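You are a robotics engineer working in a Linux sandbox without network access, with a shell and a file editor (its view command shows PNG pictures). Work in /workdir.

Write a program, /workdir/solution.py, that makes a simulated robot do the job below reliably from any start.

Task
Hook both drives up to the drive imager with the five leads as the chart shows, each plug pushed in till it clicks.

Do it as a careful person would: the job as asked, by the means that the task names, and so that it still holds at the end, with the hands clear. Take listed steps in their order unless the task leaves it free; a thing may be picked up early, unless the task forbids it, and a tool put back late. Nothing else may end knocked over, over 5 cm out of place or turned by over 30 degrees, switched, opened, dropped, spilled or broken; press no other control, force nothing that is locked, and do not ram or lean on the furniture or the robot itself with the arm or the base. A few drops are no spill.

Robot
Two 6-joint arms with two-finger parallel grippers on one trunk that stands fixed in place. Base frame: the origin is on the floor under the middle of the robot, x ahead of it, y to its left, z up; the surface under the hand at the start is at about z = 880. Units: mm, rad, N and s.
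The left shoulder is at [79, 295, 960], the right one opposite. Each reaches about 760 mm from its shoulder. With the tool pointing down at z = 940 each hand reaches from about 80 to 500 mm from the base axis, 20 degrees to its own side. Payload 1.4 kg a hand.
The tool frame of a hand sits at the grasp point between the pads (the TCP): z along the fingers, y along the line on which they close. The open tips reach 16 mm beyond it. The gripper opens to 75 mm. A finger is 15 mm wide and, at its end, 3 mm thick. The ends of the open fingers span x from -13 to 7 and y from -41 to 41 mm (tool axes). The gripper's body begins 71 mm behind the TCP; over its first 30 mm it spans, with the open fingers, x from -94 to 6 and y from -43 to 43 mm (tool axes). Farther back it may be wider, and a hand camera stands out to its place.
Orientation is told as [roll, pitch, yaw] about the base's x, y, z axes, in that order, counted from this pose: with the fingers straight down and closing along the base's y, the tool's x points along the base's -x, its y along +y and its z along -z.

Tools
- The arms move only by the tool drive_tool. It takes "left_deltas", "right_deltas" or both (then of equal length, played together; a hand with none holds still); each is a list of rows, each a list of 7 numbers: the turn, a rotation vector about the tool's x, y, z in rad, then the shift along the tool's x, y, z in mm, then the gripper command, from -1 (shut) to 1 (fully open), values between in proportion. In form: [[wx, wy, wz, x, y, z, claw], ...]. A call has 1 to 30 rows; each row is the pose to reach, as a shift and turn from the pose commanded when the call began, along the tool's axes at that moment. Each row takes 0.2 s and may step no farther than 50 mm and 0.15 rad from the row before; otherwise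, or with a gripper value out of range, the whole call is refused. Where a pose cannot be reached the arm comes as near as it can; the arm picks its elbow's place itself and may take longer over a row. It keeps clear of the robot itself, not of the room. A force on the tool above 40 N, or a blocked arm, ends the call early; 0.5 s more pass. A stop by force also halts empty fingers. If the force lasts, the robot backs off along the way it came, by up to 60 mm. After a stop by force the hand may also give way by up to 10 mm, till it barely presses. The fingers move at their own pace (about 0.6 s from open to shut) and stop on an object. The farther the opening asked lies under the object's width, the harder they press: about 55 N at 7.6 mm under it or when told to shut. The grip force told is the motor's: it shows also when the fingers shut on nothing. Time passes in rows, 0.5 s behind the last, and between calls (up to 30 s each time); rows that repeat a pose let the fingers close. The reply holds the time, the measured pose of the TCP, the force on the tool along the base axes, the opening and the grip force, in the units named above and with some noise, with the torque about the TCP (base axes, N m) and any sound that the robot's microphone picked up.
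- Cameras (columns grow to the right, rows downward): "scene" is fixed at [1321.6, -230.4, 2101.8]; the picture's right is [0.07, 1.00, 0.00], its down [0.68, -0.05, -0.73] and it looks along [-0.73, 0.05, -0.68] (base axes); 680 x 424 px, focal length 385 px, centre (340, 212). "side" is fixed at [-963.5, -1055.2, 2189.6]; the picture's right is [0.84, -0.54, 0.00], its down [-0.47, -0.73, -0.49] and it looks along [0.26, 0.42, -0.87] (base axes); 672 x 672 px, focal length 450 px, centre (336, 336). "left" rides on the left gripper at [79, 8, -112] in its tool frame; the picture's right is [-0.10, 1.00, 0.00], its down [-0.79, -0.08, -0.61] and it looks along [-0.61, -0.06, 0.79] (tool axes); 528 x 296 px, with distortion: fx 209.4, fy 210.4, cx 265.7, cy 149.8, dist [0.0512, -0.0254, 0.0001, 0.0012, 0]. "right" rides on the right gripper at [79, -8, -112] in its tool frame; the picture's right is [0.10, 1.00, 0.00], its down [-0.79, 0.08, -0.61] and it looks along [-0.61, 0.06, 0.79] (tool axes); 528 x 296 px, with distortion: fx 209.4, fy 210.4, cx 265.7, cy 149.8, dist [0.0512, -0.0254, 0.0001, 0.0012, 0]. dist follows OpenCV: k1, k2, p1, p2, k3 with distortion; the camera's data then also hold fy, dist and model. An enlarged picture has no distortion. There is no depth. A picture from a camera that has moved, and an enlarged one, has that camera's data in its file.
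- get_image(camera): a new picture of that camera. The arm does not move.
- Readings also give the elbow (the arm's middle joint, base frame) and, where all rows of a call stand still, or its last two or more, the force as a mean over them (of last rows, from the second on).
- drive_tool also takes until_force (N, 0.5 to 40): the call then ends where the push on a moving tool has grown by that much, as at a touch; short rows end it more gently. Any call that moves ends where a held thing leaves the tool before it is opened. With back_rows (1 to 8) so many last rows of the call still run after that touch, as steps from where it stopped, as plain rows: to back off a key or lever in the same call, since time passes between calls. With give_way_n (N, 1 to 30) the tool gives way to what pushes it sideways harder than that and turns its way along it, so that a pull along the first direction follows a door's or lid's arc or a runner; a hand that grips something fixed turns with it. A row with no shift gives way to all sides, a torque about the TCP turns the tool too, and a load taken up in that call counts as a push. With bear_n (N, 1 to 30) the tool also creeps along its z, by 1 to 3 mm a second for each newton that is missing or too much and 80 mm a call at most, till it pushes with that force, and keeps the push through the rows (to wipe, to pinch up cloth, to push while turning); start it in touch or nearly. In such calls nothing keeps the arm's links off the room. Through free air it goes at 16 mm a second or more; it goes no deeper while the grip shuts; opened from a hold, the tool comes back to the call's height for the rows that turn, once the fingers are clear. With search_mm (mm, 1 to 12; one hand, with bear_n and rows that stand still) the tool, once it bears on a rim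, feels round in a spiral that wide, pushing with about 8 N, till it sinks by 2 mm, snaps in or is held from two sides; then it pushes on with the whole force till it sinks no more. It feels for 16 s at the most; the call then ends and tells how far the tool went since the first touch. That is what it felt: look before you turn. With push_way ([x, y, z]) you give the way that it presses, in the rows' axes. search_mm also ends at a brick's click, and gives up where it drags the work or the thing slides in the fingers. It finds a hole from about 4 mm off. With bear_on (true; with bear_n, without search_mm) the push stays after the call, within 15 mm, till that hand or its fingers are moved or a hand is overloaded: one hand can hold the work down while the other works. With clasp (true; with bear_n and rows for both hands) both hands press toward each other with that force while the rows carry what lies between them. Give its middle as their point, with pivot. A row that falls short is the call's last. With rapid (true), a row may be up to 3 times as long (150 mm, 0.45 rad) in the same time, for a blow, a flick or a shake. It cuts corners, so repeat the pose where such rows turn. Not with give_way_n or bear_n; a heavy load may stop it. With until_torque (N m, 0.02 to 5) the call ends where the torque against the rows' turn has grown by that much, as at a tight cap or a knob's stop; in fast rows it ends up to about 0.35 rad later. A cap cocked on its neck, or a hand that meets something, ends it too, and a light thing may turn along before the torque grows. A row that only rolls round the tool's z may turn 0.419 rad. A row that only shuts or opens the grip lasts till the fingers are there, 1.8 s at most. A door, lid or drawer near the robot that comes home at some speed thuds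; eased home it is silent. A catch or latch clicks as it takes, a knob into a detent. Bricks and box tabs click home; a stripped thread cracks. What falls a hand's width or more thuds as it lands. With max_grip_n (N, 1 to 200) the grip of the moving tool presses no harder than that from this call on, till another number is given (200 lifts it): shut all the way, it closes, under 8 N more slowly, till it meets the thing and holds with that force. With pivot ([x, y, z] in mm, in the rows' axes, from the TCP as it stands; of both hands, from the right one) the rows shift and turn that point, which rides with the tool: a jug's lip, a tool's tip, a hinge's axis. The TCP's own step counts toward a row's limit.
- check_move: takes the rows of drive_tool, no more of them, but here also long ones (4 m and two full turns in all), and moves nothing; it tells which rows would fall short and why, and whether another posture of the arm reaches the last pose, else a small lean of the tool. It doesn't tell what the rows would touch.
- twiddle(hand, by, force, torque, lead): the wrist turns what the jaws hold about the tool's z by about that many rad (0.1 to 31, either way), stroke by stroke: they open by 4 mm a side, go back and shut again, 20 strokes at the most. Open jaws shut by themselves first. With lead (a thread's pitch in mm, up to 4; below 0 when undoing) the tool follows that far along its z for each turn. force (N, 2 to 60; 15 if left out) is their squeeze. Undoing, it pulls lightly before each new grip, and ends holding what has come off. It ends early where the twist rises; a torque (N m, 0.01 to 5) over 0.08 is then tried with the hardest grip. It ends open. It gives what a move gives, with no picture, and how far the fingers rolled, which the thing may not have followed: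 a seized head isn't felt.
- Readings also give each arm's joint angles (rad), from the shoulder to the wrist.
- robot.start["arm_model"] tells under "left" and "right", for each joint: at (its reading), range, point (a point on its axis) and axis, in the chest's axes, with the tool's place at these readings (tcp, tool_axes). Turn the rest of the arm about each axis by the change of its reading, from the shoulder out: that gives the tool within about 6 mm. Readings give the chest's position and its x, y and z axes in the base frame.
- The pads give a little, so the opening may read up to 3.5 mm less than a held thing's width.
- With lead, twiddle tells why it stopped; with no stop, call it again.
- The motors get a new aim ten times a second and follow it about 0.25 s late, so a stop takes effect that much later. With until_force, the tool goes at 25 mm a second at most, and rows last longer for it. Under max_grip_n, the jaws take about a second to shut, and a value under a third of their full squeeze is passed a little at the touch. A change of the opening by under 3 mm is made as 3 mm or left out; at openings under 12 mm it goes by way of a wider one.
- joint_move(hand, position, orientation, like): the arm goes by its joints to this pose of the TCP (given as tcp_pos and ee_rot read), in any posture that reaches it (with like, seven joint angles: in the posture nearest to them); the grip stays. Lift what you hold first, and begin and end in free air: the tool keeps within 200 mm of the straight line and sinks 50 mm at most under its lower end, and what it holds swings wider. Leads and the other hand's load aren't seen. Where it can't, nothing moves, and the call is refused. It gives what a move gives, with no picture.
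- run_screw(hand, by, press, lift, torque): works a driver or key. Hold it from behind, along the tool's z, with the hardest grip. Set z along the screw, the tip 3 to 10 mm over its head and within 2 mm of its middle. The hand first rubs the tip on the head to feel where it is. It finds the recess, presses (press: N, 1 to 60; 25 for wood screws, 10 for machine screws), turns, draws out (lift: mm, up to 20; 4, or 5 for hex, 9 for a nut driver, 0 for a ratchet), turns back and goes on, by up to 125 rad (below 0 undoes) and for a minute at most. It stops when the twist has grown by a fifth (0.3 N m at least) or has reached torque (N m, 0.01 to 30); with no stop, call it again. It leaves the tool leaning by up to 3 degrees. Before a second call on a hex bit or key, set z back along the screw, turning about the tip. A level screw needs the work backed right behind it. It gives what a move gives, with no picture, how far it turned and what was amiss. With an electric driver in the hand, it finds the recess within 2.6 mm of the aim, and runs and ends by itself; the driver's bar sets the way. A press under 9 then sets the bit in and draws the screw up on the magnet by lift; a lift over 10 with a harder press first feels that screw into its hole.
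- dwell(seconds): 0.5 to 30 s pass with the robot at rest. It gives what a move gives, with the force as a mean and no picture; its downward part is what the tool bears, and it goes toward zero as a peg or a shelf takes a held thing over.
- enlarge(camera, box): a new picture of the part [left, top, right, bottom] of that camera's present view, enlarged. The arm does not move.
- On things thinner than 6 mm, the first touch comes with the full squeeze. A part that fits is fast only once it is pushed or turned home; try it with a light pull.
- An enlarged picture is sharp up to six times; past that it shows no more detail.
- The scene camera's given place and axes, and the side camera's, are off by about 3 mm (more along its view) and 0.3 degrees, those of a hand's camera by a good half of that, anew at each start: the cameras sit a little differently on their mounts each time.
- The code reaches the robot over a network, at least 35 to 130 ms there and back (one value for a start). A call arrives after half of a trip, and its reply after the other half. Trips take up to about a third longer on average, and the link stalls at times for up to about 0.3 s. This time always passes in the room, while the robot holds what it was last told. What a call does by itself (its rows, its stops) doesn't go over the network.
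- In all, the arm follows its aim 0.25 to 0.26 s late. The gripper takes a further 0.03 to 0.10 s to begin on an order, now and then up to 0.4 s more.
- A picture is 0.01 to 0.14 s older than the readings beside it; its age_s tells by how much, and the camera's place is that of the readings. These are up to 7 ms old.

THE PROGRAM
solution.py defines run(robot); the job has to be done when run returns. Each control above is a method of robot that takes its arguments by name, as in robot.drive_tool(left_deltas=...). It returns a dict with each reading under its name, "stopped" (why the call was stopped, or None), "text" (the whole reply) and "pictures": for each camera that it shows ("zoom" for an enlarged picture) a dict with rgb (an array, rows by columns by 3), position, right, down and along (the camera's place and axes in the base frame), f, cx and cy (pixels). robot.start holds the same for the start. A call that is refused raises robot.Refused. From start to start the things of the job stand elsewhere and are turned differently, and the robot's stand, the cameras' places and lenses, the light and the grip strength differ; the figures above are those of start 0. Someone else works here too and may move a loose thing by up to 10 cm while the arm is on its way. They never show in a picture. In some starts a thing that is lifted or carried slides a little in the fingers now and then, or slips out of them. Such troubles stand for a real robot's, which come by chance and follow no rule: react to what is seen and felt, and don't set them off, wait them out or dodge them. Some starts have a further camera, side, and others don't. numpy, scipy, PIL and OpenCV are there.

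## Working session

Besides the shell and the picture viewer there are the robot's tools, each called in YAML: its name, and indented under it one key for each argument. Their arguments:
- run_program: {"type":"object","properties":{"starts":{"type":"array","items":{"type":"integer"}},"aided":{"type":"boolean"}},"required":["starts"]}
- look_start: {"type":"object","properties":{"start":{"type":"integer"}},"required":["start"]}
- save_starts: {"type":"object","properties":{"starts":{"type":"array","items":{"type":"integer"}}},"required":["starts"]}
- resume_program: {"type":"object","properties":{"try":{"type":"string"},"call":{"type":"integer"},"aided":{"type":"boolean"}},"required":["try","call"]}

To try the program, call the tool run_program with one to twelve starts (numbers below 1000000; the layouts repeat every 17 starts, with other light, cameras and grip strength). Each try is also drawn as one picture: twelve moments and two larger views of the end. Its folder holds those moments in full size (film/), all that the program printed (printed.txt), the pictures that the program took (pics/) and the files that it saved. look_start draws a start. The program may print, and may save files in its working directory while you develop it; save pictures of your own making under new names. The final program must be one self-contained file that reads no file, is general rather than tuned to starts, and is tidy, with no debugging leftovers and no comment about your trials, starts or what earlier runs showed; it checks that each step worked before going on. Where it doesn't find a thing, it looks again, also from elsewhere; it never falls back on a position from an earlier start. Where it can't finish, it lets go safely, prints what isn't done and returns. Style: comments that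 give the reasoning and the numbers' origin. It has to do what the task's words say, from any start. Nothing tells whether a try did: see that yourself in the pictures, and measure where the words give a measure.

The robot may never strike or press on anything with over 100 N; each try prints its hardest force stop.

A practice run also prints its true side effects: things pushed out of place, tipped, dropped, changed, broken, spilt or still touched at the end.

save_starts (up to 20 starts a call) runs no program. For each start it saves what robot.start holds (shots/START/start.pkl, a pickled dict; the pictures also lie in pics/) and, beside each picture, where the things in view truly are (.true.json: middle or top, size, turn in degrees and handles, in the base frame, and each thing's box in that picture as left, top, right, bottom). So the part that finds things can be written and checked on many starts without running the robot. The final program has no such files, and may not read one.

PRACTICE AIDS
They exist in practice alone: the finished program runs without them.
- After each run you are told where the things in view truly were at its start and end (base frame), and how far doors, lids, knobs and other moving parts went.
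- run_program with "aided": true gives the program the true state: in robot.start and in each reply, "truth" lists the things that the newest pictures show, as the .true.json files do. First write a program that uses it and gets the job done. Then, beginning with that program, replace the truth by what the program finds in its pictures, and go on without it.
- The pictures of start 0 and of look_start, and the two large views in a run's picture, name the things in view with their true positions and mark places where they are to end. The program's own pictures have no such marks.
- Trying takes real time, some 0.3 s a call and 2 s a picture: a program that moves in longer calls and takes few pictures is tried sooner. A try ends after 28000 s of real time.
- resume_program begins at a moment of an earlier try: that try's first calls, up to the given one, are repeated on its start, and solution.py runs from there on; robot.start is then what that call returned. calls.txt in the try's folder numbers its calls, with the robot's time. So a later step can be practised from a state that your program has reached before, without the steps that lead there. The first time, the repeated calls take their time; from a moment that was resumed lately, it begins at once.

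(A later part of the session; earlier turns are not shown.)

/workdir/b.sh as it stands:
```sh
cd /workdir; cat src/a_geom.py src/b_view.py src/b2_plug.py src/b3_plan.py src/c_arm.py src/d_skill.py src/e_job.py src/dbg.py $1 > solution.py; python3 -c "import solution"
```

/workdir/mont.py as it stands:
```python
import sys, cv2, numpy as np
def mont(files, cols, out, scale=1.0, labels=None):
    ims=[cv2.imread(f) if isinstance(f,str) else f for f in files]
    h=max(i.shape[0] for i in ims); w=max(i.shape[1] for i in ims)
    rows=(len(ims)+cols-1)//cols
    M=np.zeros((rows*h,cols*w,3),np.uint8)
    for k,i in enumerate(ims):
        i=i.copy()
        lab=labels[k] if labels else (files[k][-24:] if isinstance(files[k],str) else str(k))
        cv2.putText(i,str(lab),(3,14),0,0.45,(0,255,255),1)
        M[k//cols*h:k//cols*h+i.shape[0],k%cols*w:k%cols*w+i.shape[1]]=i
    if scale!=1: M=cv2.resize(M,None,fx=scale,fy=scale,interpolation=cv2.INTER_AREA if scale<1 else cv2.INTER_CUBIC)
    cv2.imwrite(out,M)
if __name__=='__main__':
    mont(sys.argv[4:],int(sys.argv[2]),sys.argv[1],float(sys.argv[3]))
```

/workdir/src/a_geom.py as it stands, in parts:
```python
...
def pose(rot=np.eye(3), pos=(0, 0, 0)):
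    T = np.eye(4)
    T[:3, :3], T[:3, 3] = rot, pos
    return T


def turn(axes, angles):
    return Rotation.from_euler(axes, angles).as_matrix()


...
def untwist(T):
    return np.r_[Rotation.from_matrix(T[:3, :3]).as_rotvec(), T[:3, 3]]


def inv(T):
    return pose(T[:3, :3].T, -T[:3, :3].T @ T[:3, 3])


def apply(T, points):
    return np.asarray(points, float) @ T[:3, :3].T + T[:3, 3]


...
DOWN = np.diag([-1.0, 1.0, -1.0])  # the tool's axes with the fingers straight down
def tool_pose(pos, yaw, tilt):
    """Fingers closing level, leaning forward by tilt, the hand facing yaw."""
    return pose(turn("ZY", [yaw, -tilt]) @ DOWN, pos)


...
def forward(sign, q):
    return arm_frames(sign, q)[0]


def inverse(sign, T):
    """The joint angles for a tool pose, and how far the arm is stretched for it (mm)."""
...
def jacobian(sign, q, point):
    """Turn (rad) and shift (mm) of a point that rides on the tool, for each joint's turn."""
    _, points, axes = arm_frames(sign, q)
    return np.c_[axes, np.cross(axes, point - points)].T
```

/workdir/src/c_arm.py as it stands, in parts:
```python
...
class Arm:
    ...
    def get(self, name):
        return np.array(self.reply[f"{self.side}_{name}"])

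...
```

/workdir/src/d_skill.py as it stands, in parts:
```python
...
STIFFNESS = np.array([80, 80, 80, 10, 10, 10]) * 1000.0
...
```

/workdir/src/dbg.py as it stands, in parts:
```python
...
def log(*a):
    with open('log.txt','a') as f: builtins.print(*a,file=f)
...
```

View /workdir/v/m.png

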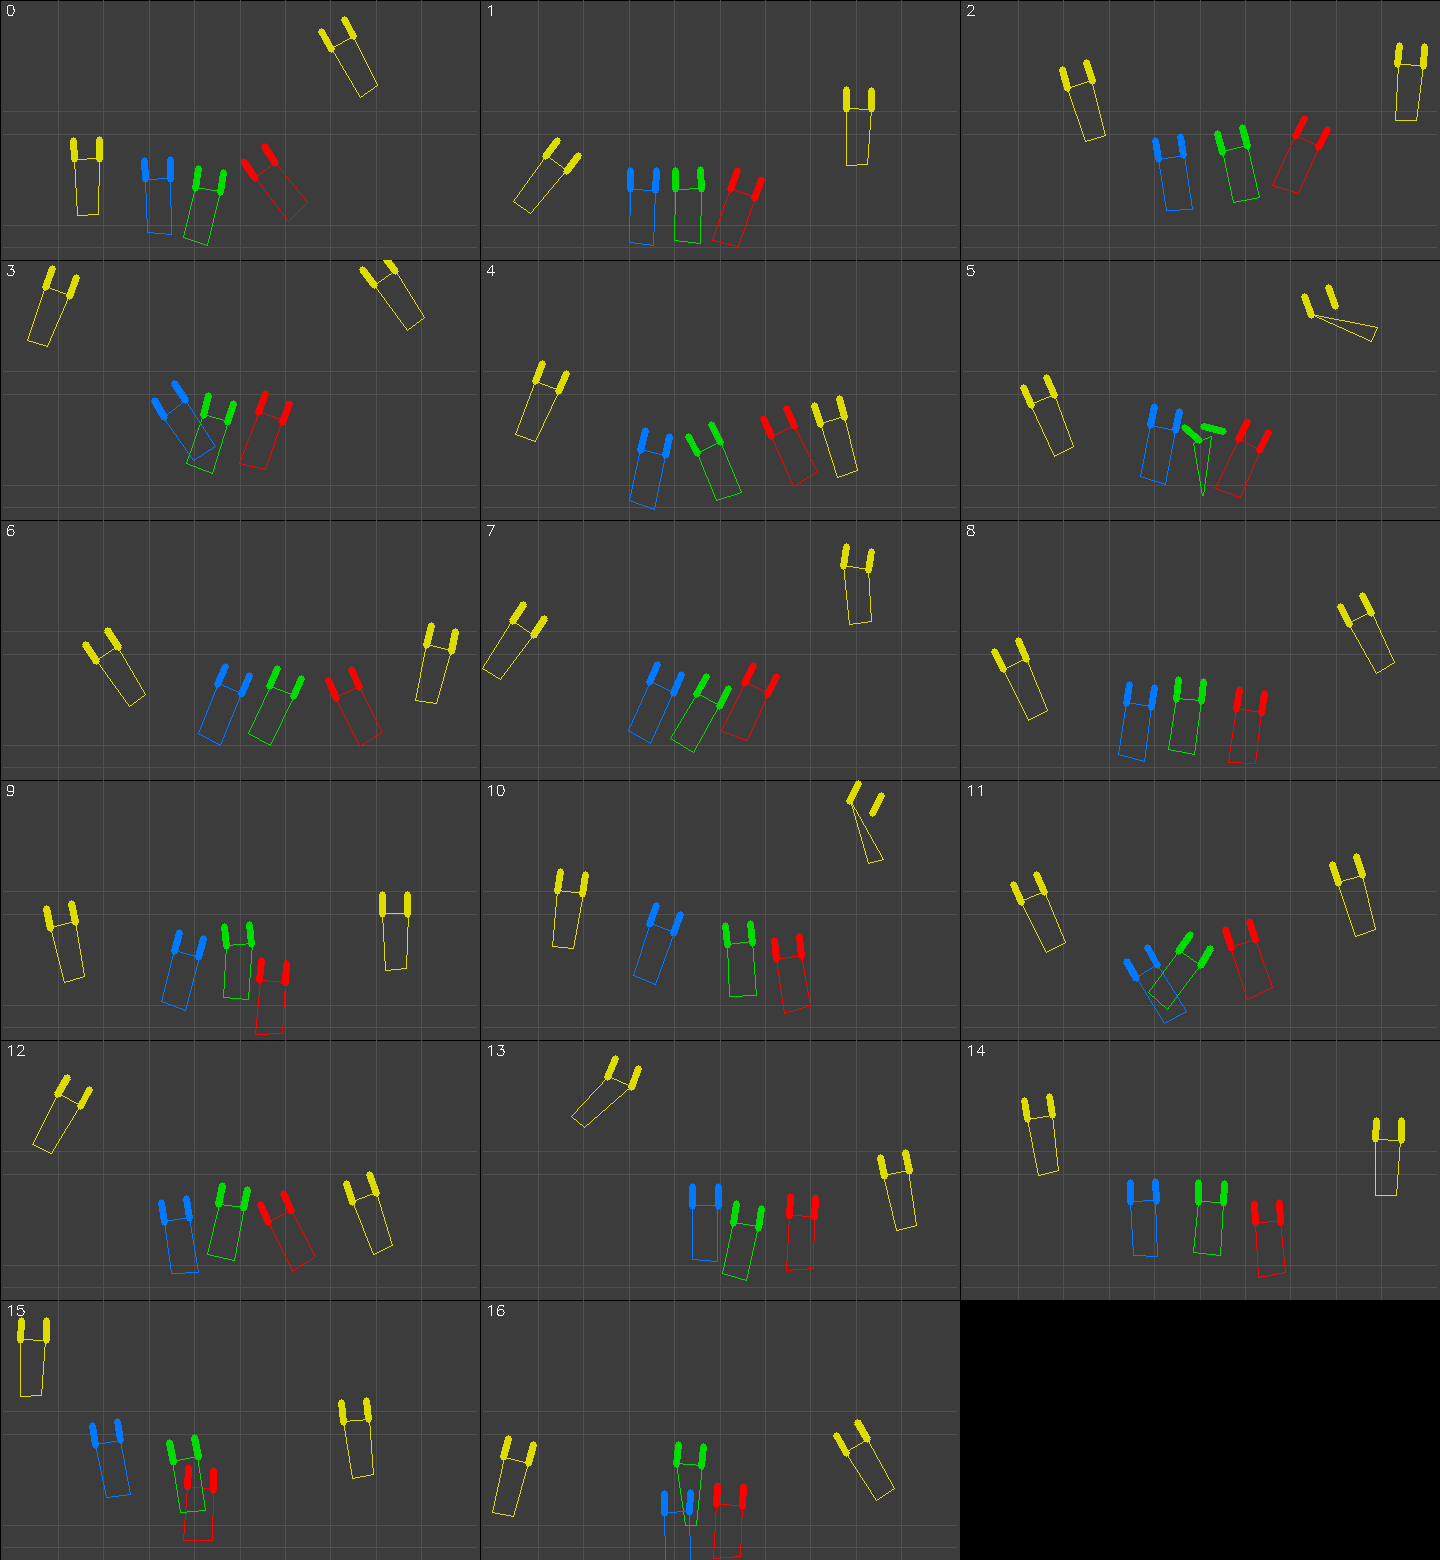

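```bash
cd /workdir && python3 - <<'E'
import json,numpy as np
np.set_printoptions(suppress=True,precision=2,linewidth=200)
R=[json.loads(l) for l in open('runs/019_start1/rec.jsonl')]
prev=0
for r in R[392:412]:
    q=r['r']
    if r['call']=='drive_tool':
        d=np.array(r['kw']['left_deltas'])
        print(r['n'],len(d),'clock',q['clock'],'rot',np.linalg.norm(d[:,:3],axis=1),'shift',np.linalg.norm(d[:,3:6],axis=1).round(0),q['left_tcp_pos'],q['left_wrist_force'],q['left_ft_torque'],q['stopped'])
    else: print(r['n'],r['call'])
print(R[405]['text'])
E
sed -n '394,412p' runs/019_start1/calls.txt | cut -c1-200
```

```text
393 3 clock 743.9 rot [0. 0. 0.] shift [0. 0. 0.] [395.8, 193.5, 758.9] [-0.9, -1.1, 1.2] [-0.01, 0.0, -0.01] None
394 9 clock 746.3 rot [0.   0.   0.   0.   0.01 0.02 0.02 0.02 0.02] shift [24. 47. 70. 73. 81. 94. 82. 73. 73.] [440.1, 242.1, 791.2] [0.3, -0.5, -0.8] [-0.03, 0.02, 0.01] None
395 enlarge
396 10 clock 749.1 rot [0.   0.   0.   0.   0.   0.   0.03 0.08 0.13 0.13] shift [ 4.  7. 10. 13. 16. 18. 27. 40. 54. 54.] [458.0, 241.7, 794.3] [-1.4, -1.0, -0.8] [-0.03, 0.07, 0.01] None
397 enlarge
398 3 clock 750.5 rot [0.06 0.12 0.12] shift [24. 49. 49.] [440.9, 242.3, 788.9] [0.0, -0.6, -0.4] [0.04, 0.06, -0.04] None
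399 enlarge
400 10 clock 753.2 rot [0.   0.   0.   0.   0.   0.   0.04 0.08 0.13 0.13] shift [ 2.  4.  6.  9. 12. 14. 22. 36. 49. 49.] [457.9, 242.1, 790.6] [-3.9, 1.2, -0.9] [-0.03, 0.1, -0.03] None
401 enlarge
402 11 clock 756.2 rot [0.07 0.18 0.24 0.31 0.31 0.31 0.24 0.18 0.07 0.02 0.02] shift [23. 55. 75. 95. 95. 95. 75. 55. 23.  2.  2.] [460.0, 241.6, 790.7] [-3.4, -0.1, -2.6] [-0.03, 0.13, 0.0] None
403 enlarge
404 14 clock 759.8 rot [0.07 0.14 0.22 0.29 0.37 0.46 0.46 0.46 0.37 0.29 0.22 0.14 0.02 0.02] shift [ 19.  38.  59.  80. 105. 130. 130. 130. 105.  80.  59.  38.   1.   1.] [460.7, 240.7, 790.3] [-6.2, 0.0, 0.9] [-0.02, -0.05, 0.01] None
405 enlarge
406 15 clock 763.5 rot [0.09 0.19 0.28 0.36 0.47 0.57 0.57 0.57 0.47 0.36 0.28 0.19 0.1  0.   0.  ] shift [ 27.  54.  80. 106. 136. 167. 167. 167. 136. 106.  80.  54.  27.   1.   1.] [461.4, 241.3, 790.0] [-5.4, -0.1, 1.4] [-0.01, -0.04, 0.01] None
407 enlarge
408 15 clock 765.8 rot [0.12 0.25 0.35 0.45 0.58 0.7  0.7  0.7  0.58 0.45 0.35 0.25 0.13 0.01 0.01] shift [ 36.  71. 102. 132. 168. 204. 204. 204. 168. 132. 102.  71.  36.   0.   0.] [460.1, 240.7, 790.2] [1.4, -0.8, -4.6] [0.07, 0.09, -0.01] stopped in row 8 (left hand): the arm was blocked; the commanded pose is now the measured one
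409 enlarge
410 2 clock 767.0 rot [0.01 0.01] shift [16. 16.] [459.5, 239.9, 788.9] [4.6, -0.8, -5.4] [-0.01, 0.11, -0.01] None
411 enlarge
412 10 clock 769.7 rot [0.01 0.01 0.01 0.01 0.01 0.01 0.03 0.08 0.13 0.13] shift [ 1.  3.  6.  9. 12. 14. 23. 36. 49. 49.] [461.3, 241.1, 790.0] [-4.8, 0.9, -1.2] [-0.09, 0.04, 0.01] None
clock: 763.5
left_tcp_pos: [461.4, 241.3, 790.0]
left_ee_rot: [-0.032, -0.529, 0.047]
left_wrist_force: [-5.4, -0.1, 1.4]
left_ft_torque: [-0.01, -0.04, 0.01]
left_width: 11.0
left_finger_force: 60.1
left_joint angles: [0.155, 0.475, 0.0, 2.101, 0.038, 1.642, 0.175]
left_elbow: [199.0, 278.0, 1195.0
394 746.3 s drive_tool
395 746.4 s enlarge
396 749.1 s drive_tool
397 749.2 s enlarge
398 750.5 s drive_tool
399 750.5 s enlarge
400 753.2 s drive_tool
401 753.3 s enlarge
402 756.2 s drive_tool
403 756.3 s enlarge
404 759.8 s drive_tool
405 759.8 s enlarge
406 763.5 s drive_tool
407 763.6 s enlarge
408 765.8 s drive_tool
409 765.9 s enlarge
410 767.0 s drive_tool
411 767.0 s enlarge
412 769.7 s drive_tool
```

```bash
cd /workdir && cat > x5.py <<'E'

def run(robot):
    r=robot.dwell(seconds=0.5)
    robot.start=r
    side,sign='left',1
    def read(r): return pose(turn("xyz", r[side+"_ee_rot"]) @ DOWN, r[side+"_tcp_pos"])
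    told=read(r); base=told.copy()
    q=inverse(sign,base)[0]
    way=base[:3,:3]@turn('y',0.5)@[-1,0,0]
    if abs(way[2])>0.3: way=base[:3,:3]@turn('y',-0.5)@[-1,0,0]
    log('way',way,'base',base[:3,3])
    tip=apply(base,(3,0,13))+way*21
    def press(f): return forward(sign,q+jacobian(sign,q,tip)[3:].T@way*f/STIFFNESS)
    def go(fs,**kw):
        nonlocal told
        rows=[[*map(float,untwist(inv(told)@press(f))),-1.0] for f in fs]
        r=robot.drive_tool(left_deltas=rows,**kw)
        told=read(r) if r['stopped'] else press(fs[-1])
        log(fs,kw,r['clock'],r['left_tcp_pos'],r['left_ee_rot'],r['left_wrist_force'],r['left_ft_torque'],r.get('heard'),r['stopped'])
        return r
    go([2,4,4]); go([8,8,8]); go([12,12,12]); go([8,4,4])
    for f in (22,26,30,34,38):
        r=go([4+(f-4)/3,4+(f-4)*2/3,f,f,4+(f-4)*2/3,4+(f-4)/3,4,4],rapid=True)
        if r.get('heard'): break
        if r['stopped']: go([2,4,4])
    robot.get_image(camera='left')
E
sh b.sh x5.py
```

```text
(no output)
```

resume_program:
  try: "019_start1"
  call: 408

```text
start 1: the program crashed; ended at 771 s after 5 calls; force stops 0; side effects: wrig serial a is still touched; picture: runs/020_start1/film.png
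truly, at the start (base frame, mm): red data lead middle [283.0, -25.0, 743.0]; red data plug middle [379.0, -31.0, 745.0], turned -110.0 degrees; red data plug middle [359.0, -84.0, 745.0], turned -110.0 degrees; yellow power lead middle [358.0, 404.0, 743.0]; yellow power plug middle [449.0, 370.0, 745.0], turned -127.0 degrees; yellow power plug middle [415.0, 325.0, 745.0], turned -127.0 degrees; green serial lead middle [287.0, 68.0, 743.0]; green serial plug middle [379.0, 98.0, 745.0], turned -88.0 degrees; green serial plug middle [380.0, 42.0, 745.0], turned -88.0 degrees; yellow power lead middle [463.0, -304.0, 743.0]; yellow power plug middle [556.0, -278.0, 745.0], turned -91.0 degrees; yellow power plug middle [555.0, -334.0, 745.0], turned -91.0 degrees; blue data lead middle [286.0, 173.0, 743.0]; blue data plug middle [379.0, 197.0, 745.0], turned -92.0 degrees; blue data plug middle [377.0, 141.0, 745.0], turned -92.0 degrees
truly, at the end (base frame, mm): red data lead middle [287.0, 300.0, 753.0]; red data plug middle [392.0, 275.0, 752.0], turned -142.0 degrees; red data plug middle [235.0, 175.0, 747.0], turned -180.0 degrees; yellow power lead middle [358.0, 404.0, 743.0]; yellow power plug middle [449.0, 370.0, 745.0], turned -127.0 degrees; yellow power plug middle [415.0, 325.0, 745.0], turned -127.0 degrees; green serial lead middle [354.0, 216.0, 752.0]; green serial plug middle [462.0, 242.0, 776.0], turned -90.0 degrees; green serial plug middle [418.0, 136.0, 745.0], turned -118.0 degrees; yellow power lead middle [463.0, -304.0, 743.0]; yellow power plug middle [556.0, -278.0, 745.0], turned -91.0 degrees; yellow power plug middle [555.0, -334.0, 745.0], turned -91.0 degrees; blue data lead middle [306.0, -86.0, 743.0]; blue data plug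 middle [393.0, -22.0, 745.0], turned -71.0 degrees; blue data plug middle [402.0, -130.0, 745.0], turned -94.0 degrees; slim graphics card middle [465.0, 620.0, 783.0], turned -90.0 degrees
Traceback (most recent call last):
  File "solution.py", line 1408, in run
    go([2,4,4]); go([8,8,8]); go([12,12,12]); go([8,4,4])
                                              ~~^^^^^^^^^
  File "solution.py", line 1404, in go
    r=robot.drive_tool(left_deltas=rows,**kw)
Refused: row 1 steps farther than a row can; nothing moved
```

```bash
cd /workdir && cat runs/020_start1/log.txt; sed -i 's/def go(fs,\*\*kw):/def go(fs,rapid=True):\n        kw=dict(rapid=rapid)/; s/,rapid=True)$/)/' x5.py; sh b.sh x5.py
```

```text
way [1.   0.03 0.02] base [460.8 241.4 790. ]
[2, 4, 4] {} 768.1 [462.0, 241.9, 790.6] [-0.036, -0.529, 0.056] [-4.7, 0.2, -1.2] [0.0, 0.02, 0.0] None None
[8, 8, 8] {} 769.3 [463.1, 241.7, 791.4] [-0.037, -0.532, 0.059] [-7.0, 0.6, -3.2] [-0.04, 0.19, -0.01] None None
[12, 12, 12] {} 770.9 [460.3, 241.4, 789.8] [-0.037, -0.522, 0.056] [0.6, -1.3, -4.5] [0.07, 0.17, -0.04] None stopped in row 3 (left hand): the arm was blocked; the commanded pose is now the measured one
```

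resume_program:
  try: "019_start1"
  call: 408

```text
start 1: the program ran to its end; ended at 776 s after 8 calls; force stops 0; side effects: wrig serial a is still touched; picture: runs/021_start1/film.png
truly, at the start (base frame, mm): red data lead middle [283.0, -25.0, 743.0]; red data plug middle [379.0, -31.0, 745.0], turned -110.0 degrees; red data plug middle [359.0, -84.0, 745.0], turned -110.0 degrees; yellow power lead middle [358.0, 404.0, 743.0]; yellow power plug middle [449.0, 370.0, 745.0], turned -127.0 degrees; yellow power plug middle [415.0, 325.0, 745.0], turned -127.0 degrees; green serial lead middle [287.0, 68.0, 743.0]; green serial plug middle [379.0, 98.0, 745.0], turned -88.0 degrees; green serial plug middle [380.0, 42.0, 745.0], turned -88.0 degrees; yellow power lead middle [463.0, -304.0, 743.0]; yellow power plug middle [556.0, -278.0, 745.0], turned -91.0 degrees; yellow power plug middle [555.0, -334.0, 745.0], turned -91.0 degrees; blue data lead middle [286.0, 173.0, 743.0]; blue data plug middle [379.0, 197.0, 745.0], turned -92.0 degrees; blue data plug middle [377.0, 141.0, 745.0], turned -92.0 degrees
truly, at the end (base frame, mm): red data lead middle [287.0, 300.0, 753.0]; red data plug middle [392.0, 275.0, 752.0], turned -142.0 degrees; red data plug middle [235.0, 175.0, 747.0], turned -180.0 degrees; yellow power lead middle [358.0, 404.0, 743.0]; yellow power plug middle [449.0, 370.0, 745.0], turned -127.0 degrees; yellow power plug middle [415.0, 325.0, 745.0], turned -127.0 degrees; green serial lead middle [357.0, 217.0, 752.0]; green serial plug middle [466.0, 242.0, 776.0], turned -90.0 degrees; green serial plug middle [418.0, 136.0, 745.0], turned -118.0 degrees; yellow power lead middle [463.0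, -304.0, 743.0]; yellow power plug middle [556.0, -278.0, 745.0], turned -91.0 degrees; yellow power plug middle [555.0, -334.0, 745.0], turned -91.0 degrees; blue data lead middle [306.0, -86.0, 743.0]; blue data plug middle [393.0, -22.0, 745.0], turned -71.0 degrees; blue data plug middle [402.0, -130.0, 745.0], turned -94.0 degrees; slim graphics card middle [465.0, 620.0, 783.0], turned -90.0 degrees
```

```bash
cd /workdir && cat runs/021_start1/log.txt
```

```text
way [1.   0.03 0.02] base [460.8 241.4 790. ]
[2, 4, 4] {'rapid': True} 768.1 [462.0, 241.8, 790.7] [-0.038, -0.53, 0.057] [-3.5, 0.6, 0.5] [-0.04, 0.03, -0.02] None None
[8, 8, 8] {'rapid': True} 769.2 [463.1, 241.7, 791.4] [-0.035, -0.536, 0.058] [-7.2, 0.1, -2.0] [0.01, 0.15, 0.0] None None
[12, 12, 12] {'rapid': True} 770.9 [460.3, 241.3, 789.7] [-0.035, -0.522, 0.054] [0.4, -1.3, -4.3] [0.07, 0.17, -0.05] None stopped in row 3 (left hand): the arm was blocked; the commanded pose is now the measured one
[8, 4, 4] {'rapid': True} 772.1 [461.9, 241.8, 790.4] [-0.035, -0.528, 0.054] [-4.8, -0.9, 1.1] [0.01, -0.05, 0.03] None None
[10.0, 16.0, 22, 22, 16.0, 10.0, 4, 4] {'rapid': True} 774.3 [461.9, 242.1, 790.5] [-0.035, -0.527, 0.052] [-2.5, 0.4, -1.0] [-0.01, 0.09, -0.02] None None
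[11.333333333333332, 18.666666666666664, 26, 26, 18.666666666666664, 11.333333333333332, 4, 4] {'rapid': True} 775.9 [464.1, 240.7, 790.0] [-0.033, -0.534, 0.048] [0.8, -0.1, -4.6] [0.07, 0.15, 0.01] snap stopped in row 6 (left hand): the arm was blocked; the commanded pose is now the measured one
```

```bash
cd /workdir && cut -c1-200 runs/019_start8/log.txt | head -24; ls runs/019_start8/pics | head -20; python3 - <<'E'
exec(open('lib.py').read())
for x in (260,284,310,334):
    print(x,[max([z for z in range(50,400,5) if inverse(1,tool_pose((x,y,740+z),0,0))[0][3]<1.48 and inverse(1,tool_pose((x,y,740+z),0,0))[1]<505] or [0]) for y in (-100,0,100,200,300,400)])
E
```

```text
labels left 486.0 -4.0 -0.0499999999999996 0.490402735587395
  cal left 0.96 [3.44 0.87 1.41] [-11.2  19.4   9.5]
labels right 490.0 32.0 -0.07499999999999962 0.3771086603992497
  cal right 0.83 [ 0.35 -2.93  0.66] [22.1 -3.3 -3.2]
===== ('imager target data', 'target data')
calibrate failed None
  cal right 0.8 [-0.52 -0.65 -0.86] [16.9 -5.1  7.7]
17 seen blue (-94,87,-7) [18] | green (-74,34,-5) (-80,-21,-5) [300, 300] | red (-106,-154,-8) (-96,-99,-8) [300, 300]
  cal right 0.79 [0.06 0.25 0.27] [ 0.1 -1.9 -6. ]
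20 seen blue (-94,87,-7) [18] | green (-74,34,-5) (-80,-21,-5) [300, 300] | red (-106,-154,-8) (-96,-99,-8) [300, 300] | yellow (113,-381,27) (87,-331,26) [300, 156]
  cal right 0.82 [-0.21  0.27  0.22] [ 0.8  0.2 -0.2]
  cal right 0.82 [-0.2  -0.46 -0.5 ] [-0.1  1.2  0.5]
26 seen blue (-86,143,-8) (-94,87,-7) [300, 300] | green (-81,-21,-5) (-75,34,-7) [300, 300] | red (-107,-155,-9) (-97,-99,-9) [300, 300] | yellow (113,-381,27) (87,-331,26) [300, 162]
   check: left hand would fall short: row 2, 3 (row 2: the arm would meet the robot's body; short by 85.0 mm and 0.0 rad; another posture of the arm reaches the
   check: left hand would fall short: row 2 (row 2: the arm would meet the robot's body; short by 69.0 mm and 0.0 rad; another posture of the arm reaches the la
CARRY red [-102.55 -127.5 ] by left at [-238.77 -136.53] longer 186.0 lean 0.0 to 336.0 cost 46 99
   cord offset [0. 0.]
33    down left [-238.9 -137.5   22.5] [-29.8  -0.1  -0.2] cmd-read [-1.   0.3 -8.6] dq [  2  17   4 -17   1   1] F [-0.3 -0.2 -0.2] M [0.02 0.02 0.03] w 22.3 0.1  
34    shut left [-239.1 -137.3   21.6] [-29.8  -0.1  -0.1] cmd-read [-0.8  0.1 -7.7] dq [  1  15   3 -16   0   1] F [-1.1  1.6  0.3] M [ 0.03  0.01 -0.01] w 2.1 59.5  
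38    laid left [-240.2  335.6   28.4] [-90.2  -0.1   0.3] cmd-read [-2.7  0.5 -5.6] dq [ -2  27  12 -33   2   1] F [-0.5  0.3  0.8] M [ 0.   -0.01 -0.03] w 2.1 59.2  
calibrate failed None
  cal right 0.76 [-0.27 -0.09 -0.19] [ 0.3 -0.1  0.4]
47 seen blue (-94,87,-6) [42] | green (-75,34,-5) (-80,-21,-5) [300, 300]
  cal right 0.8 [-0.11  0.31  0.25] [ 0.1 -0.1 -1.1]
000_left.json
000_left.png
000_right.json
000_right.png
000_scene.json
000_scene.png
000_side.json
000_side.png
005_zoom.json
005_zoom.png
006_zoom.json
006_zoom.png
010_zoom.json
010_zoom.png
011_zoom.json
011_zoom.png
015_zoom.json
015_zoom.png
016_zoom.json
016_zoom.png
260 [190, 250, 275, 280, 275, 280]
284 [170, 245, 270, 280, 280, 280]
310 [145, 230, 265, 275, 280, 275]
334 [95, 220, 255, 270, 275, 270]
```

```bash
cd /workdir && ls runs/019_start8/pics | wc -l; python3 mont.py v/m.png 2 1 runs/019_start8/pics/010_zoom.png runs/019_start8/pics/011_zoom.png runs/019_start8/pics/015_zoom.png runs/019_start8/pics/016_zoom.png; sed -n 1,18p runs/019_start8/calls.txt; python3 - <<'E'
import json
for l in open('/workdir/runs/019_start8/rec.jsonl').readlines()[8:17]:
    r=json.loads(l); q=r['r']; print(r['n'],r['call'],r['kw'].get('box'),r['kw'].get('camera'),q.get('left_tcp_pos'),q.get('left_ee_rot'))
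E
```

```text
184
1 2.5 s drive_tool
2 6.1 s drive_tool
3 8.8 s drive_tool
4 8.9 s enlarge
5 9.6 s enlarge
6 14.5 s drive_tool
7 17.2 s drive_tool
8 17.3 s enlarge
9 17.9 s enlarge
10 22.6 s drive_tool
11 26.8 s drive_tool
12 26.9 s enlarge
13 27.1 s enlarge
14 31.9 s drive_tool
15 34.0 s drive_tool
16 34.2 s enlarge
17 34.7 s enlarge
18 39.3 s drive_tool
9 enlarge [175, 2, 528, 200] right None None
10 drive_tool None None [236.7, 373.0, 1141.3] [0.003, -0.599, 0.388]
11 drive_tool None None [734.1, 208.9, 1085.3] [-2.159, -0.838, 1.262]
12 enlarge [0, 0, 528, 296] left None None
13 enlarge [272, 132, 360, 182] left None None
14 drive_tool None None [233.0, 371.9, 1140.1] [0.0, -0.597, 0.394]
15 drive_tool None None [233.3, 371.7, 1140.0] [0.0, -0.597, 0.396]
16 enlarge [0, 0, 528, 296] right None None
17 enlarge [97, 0, 358, 146] right None None
```

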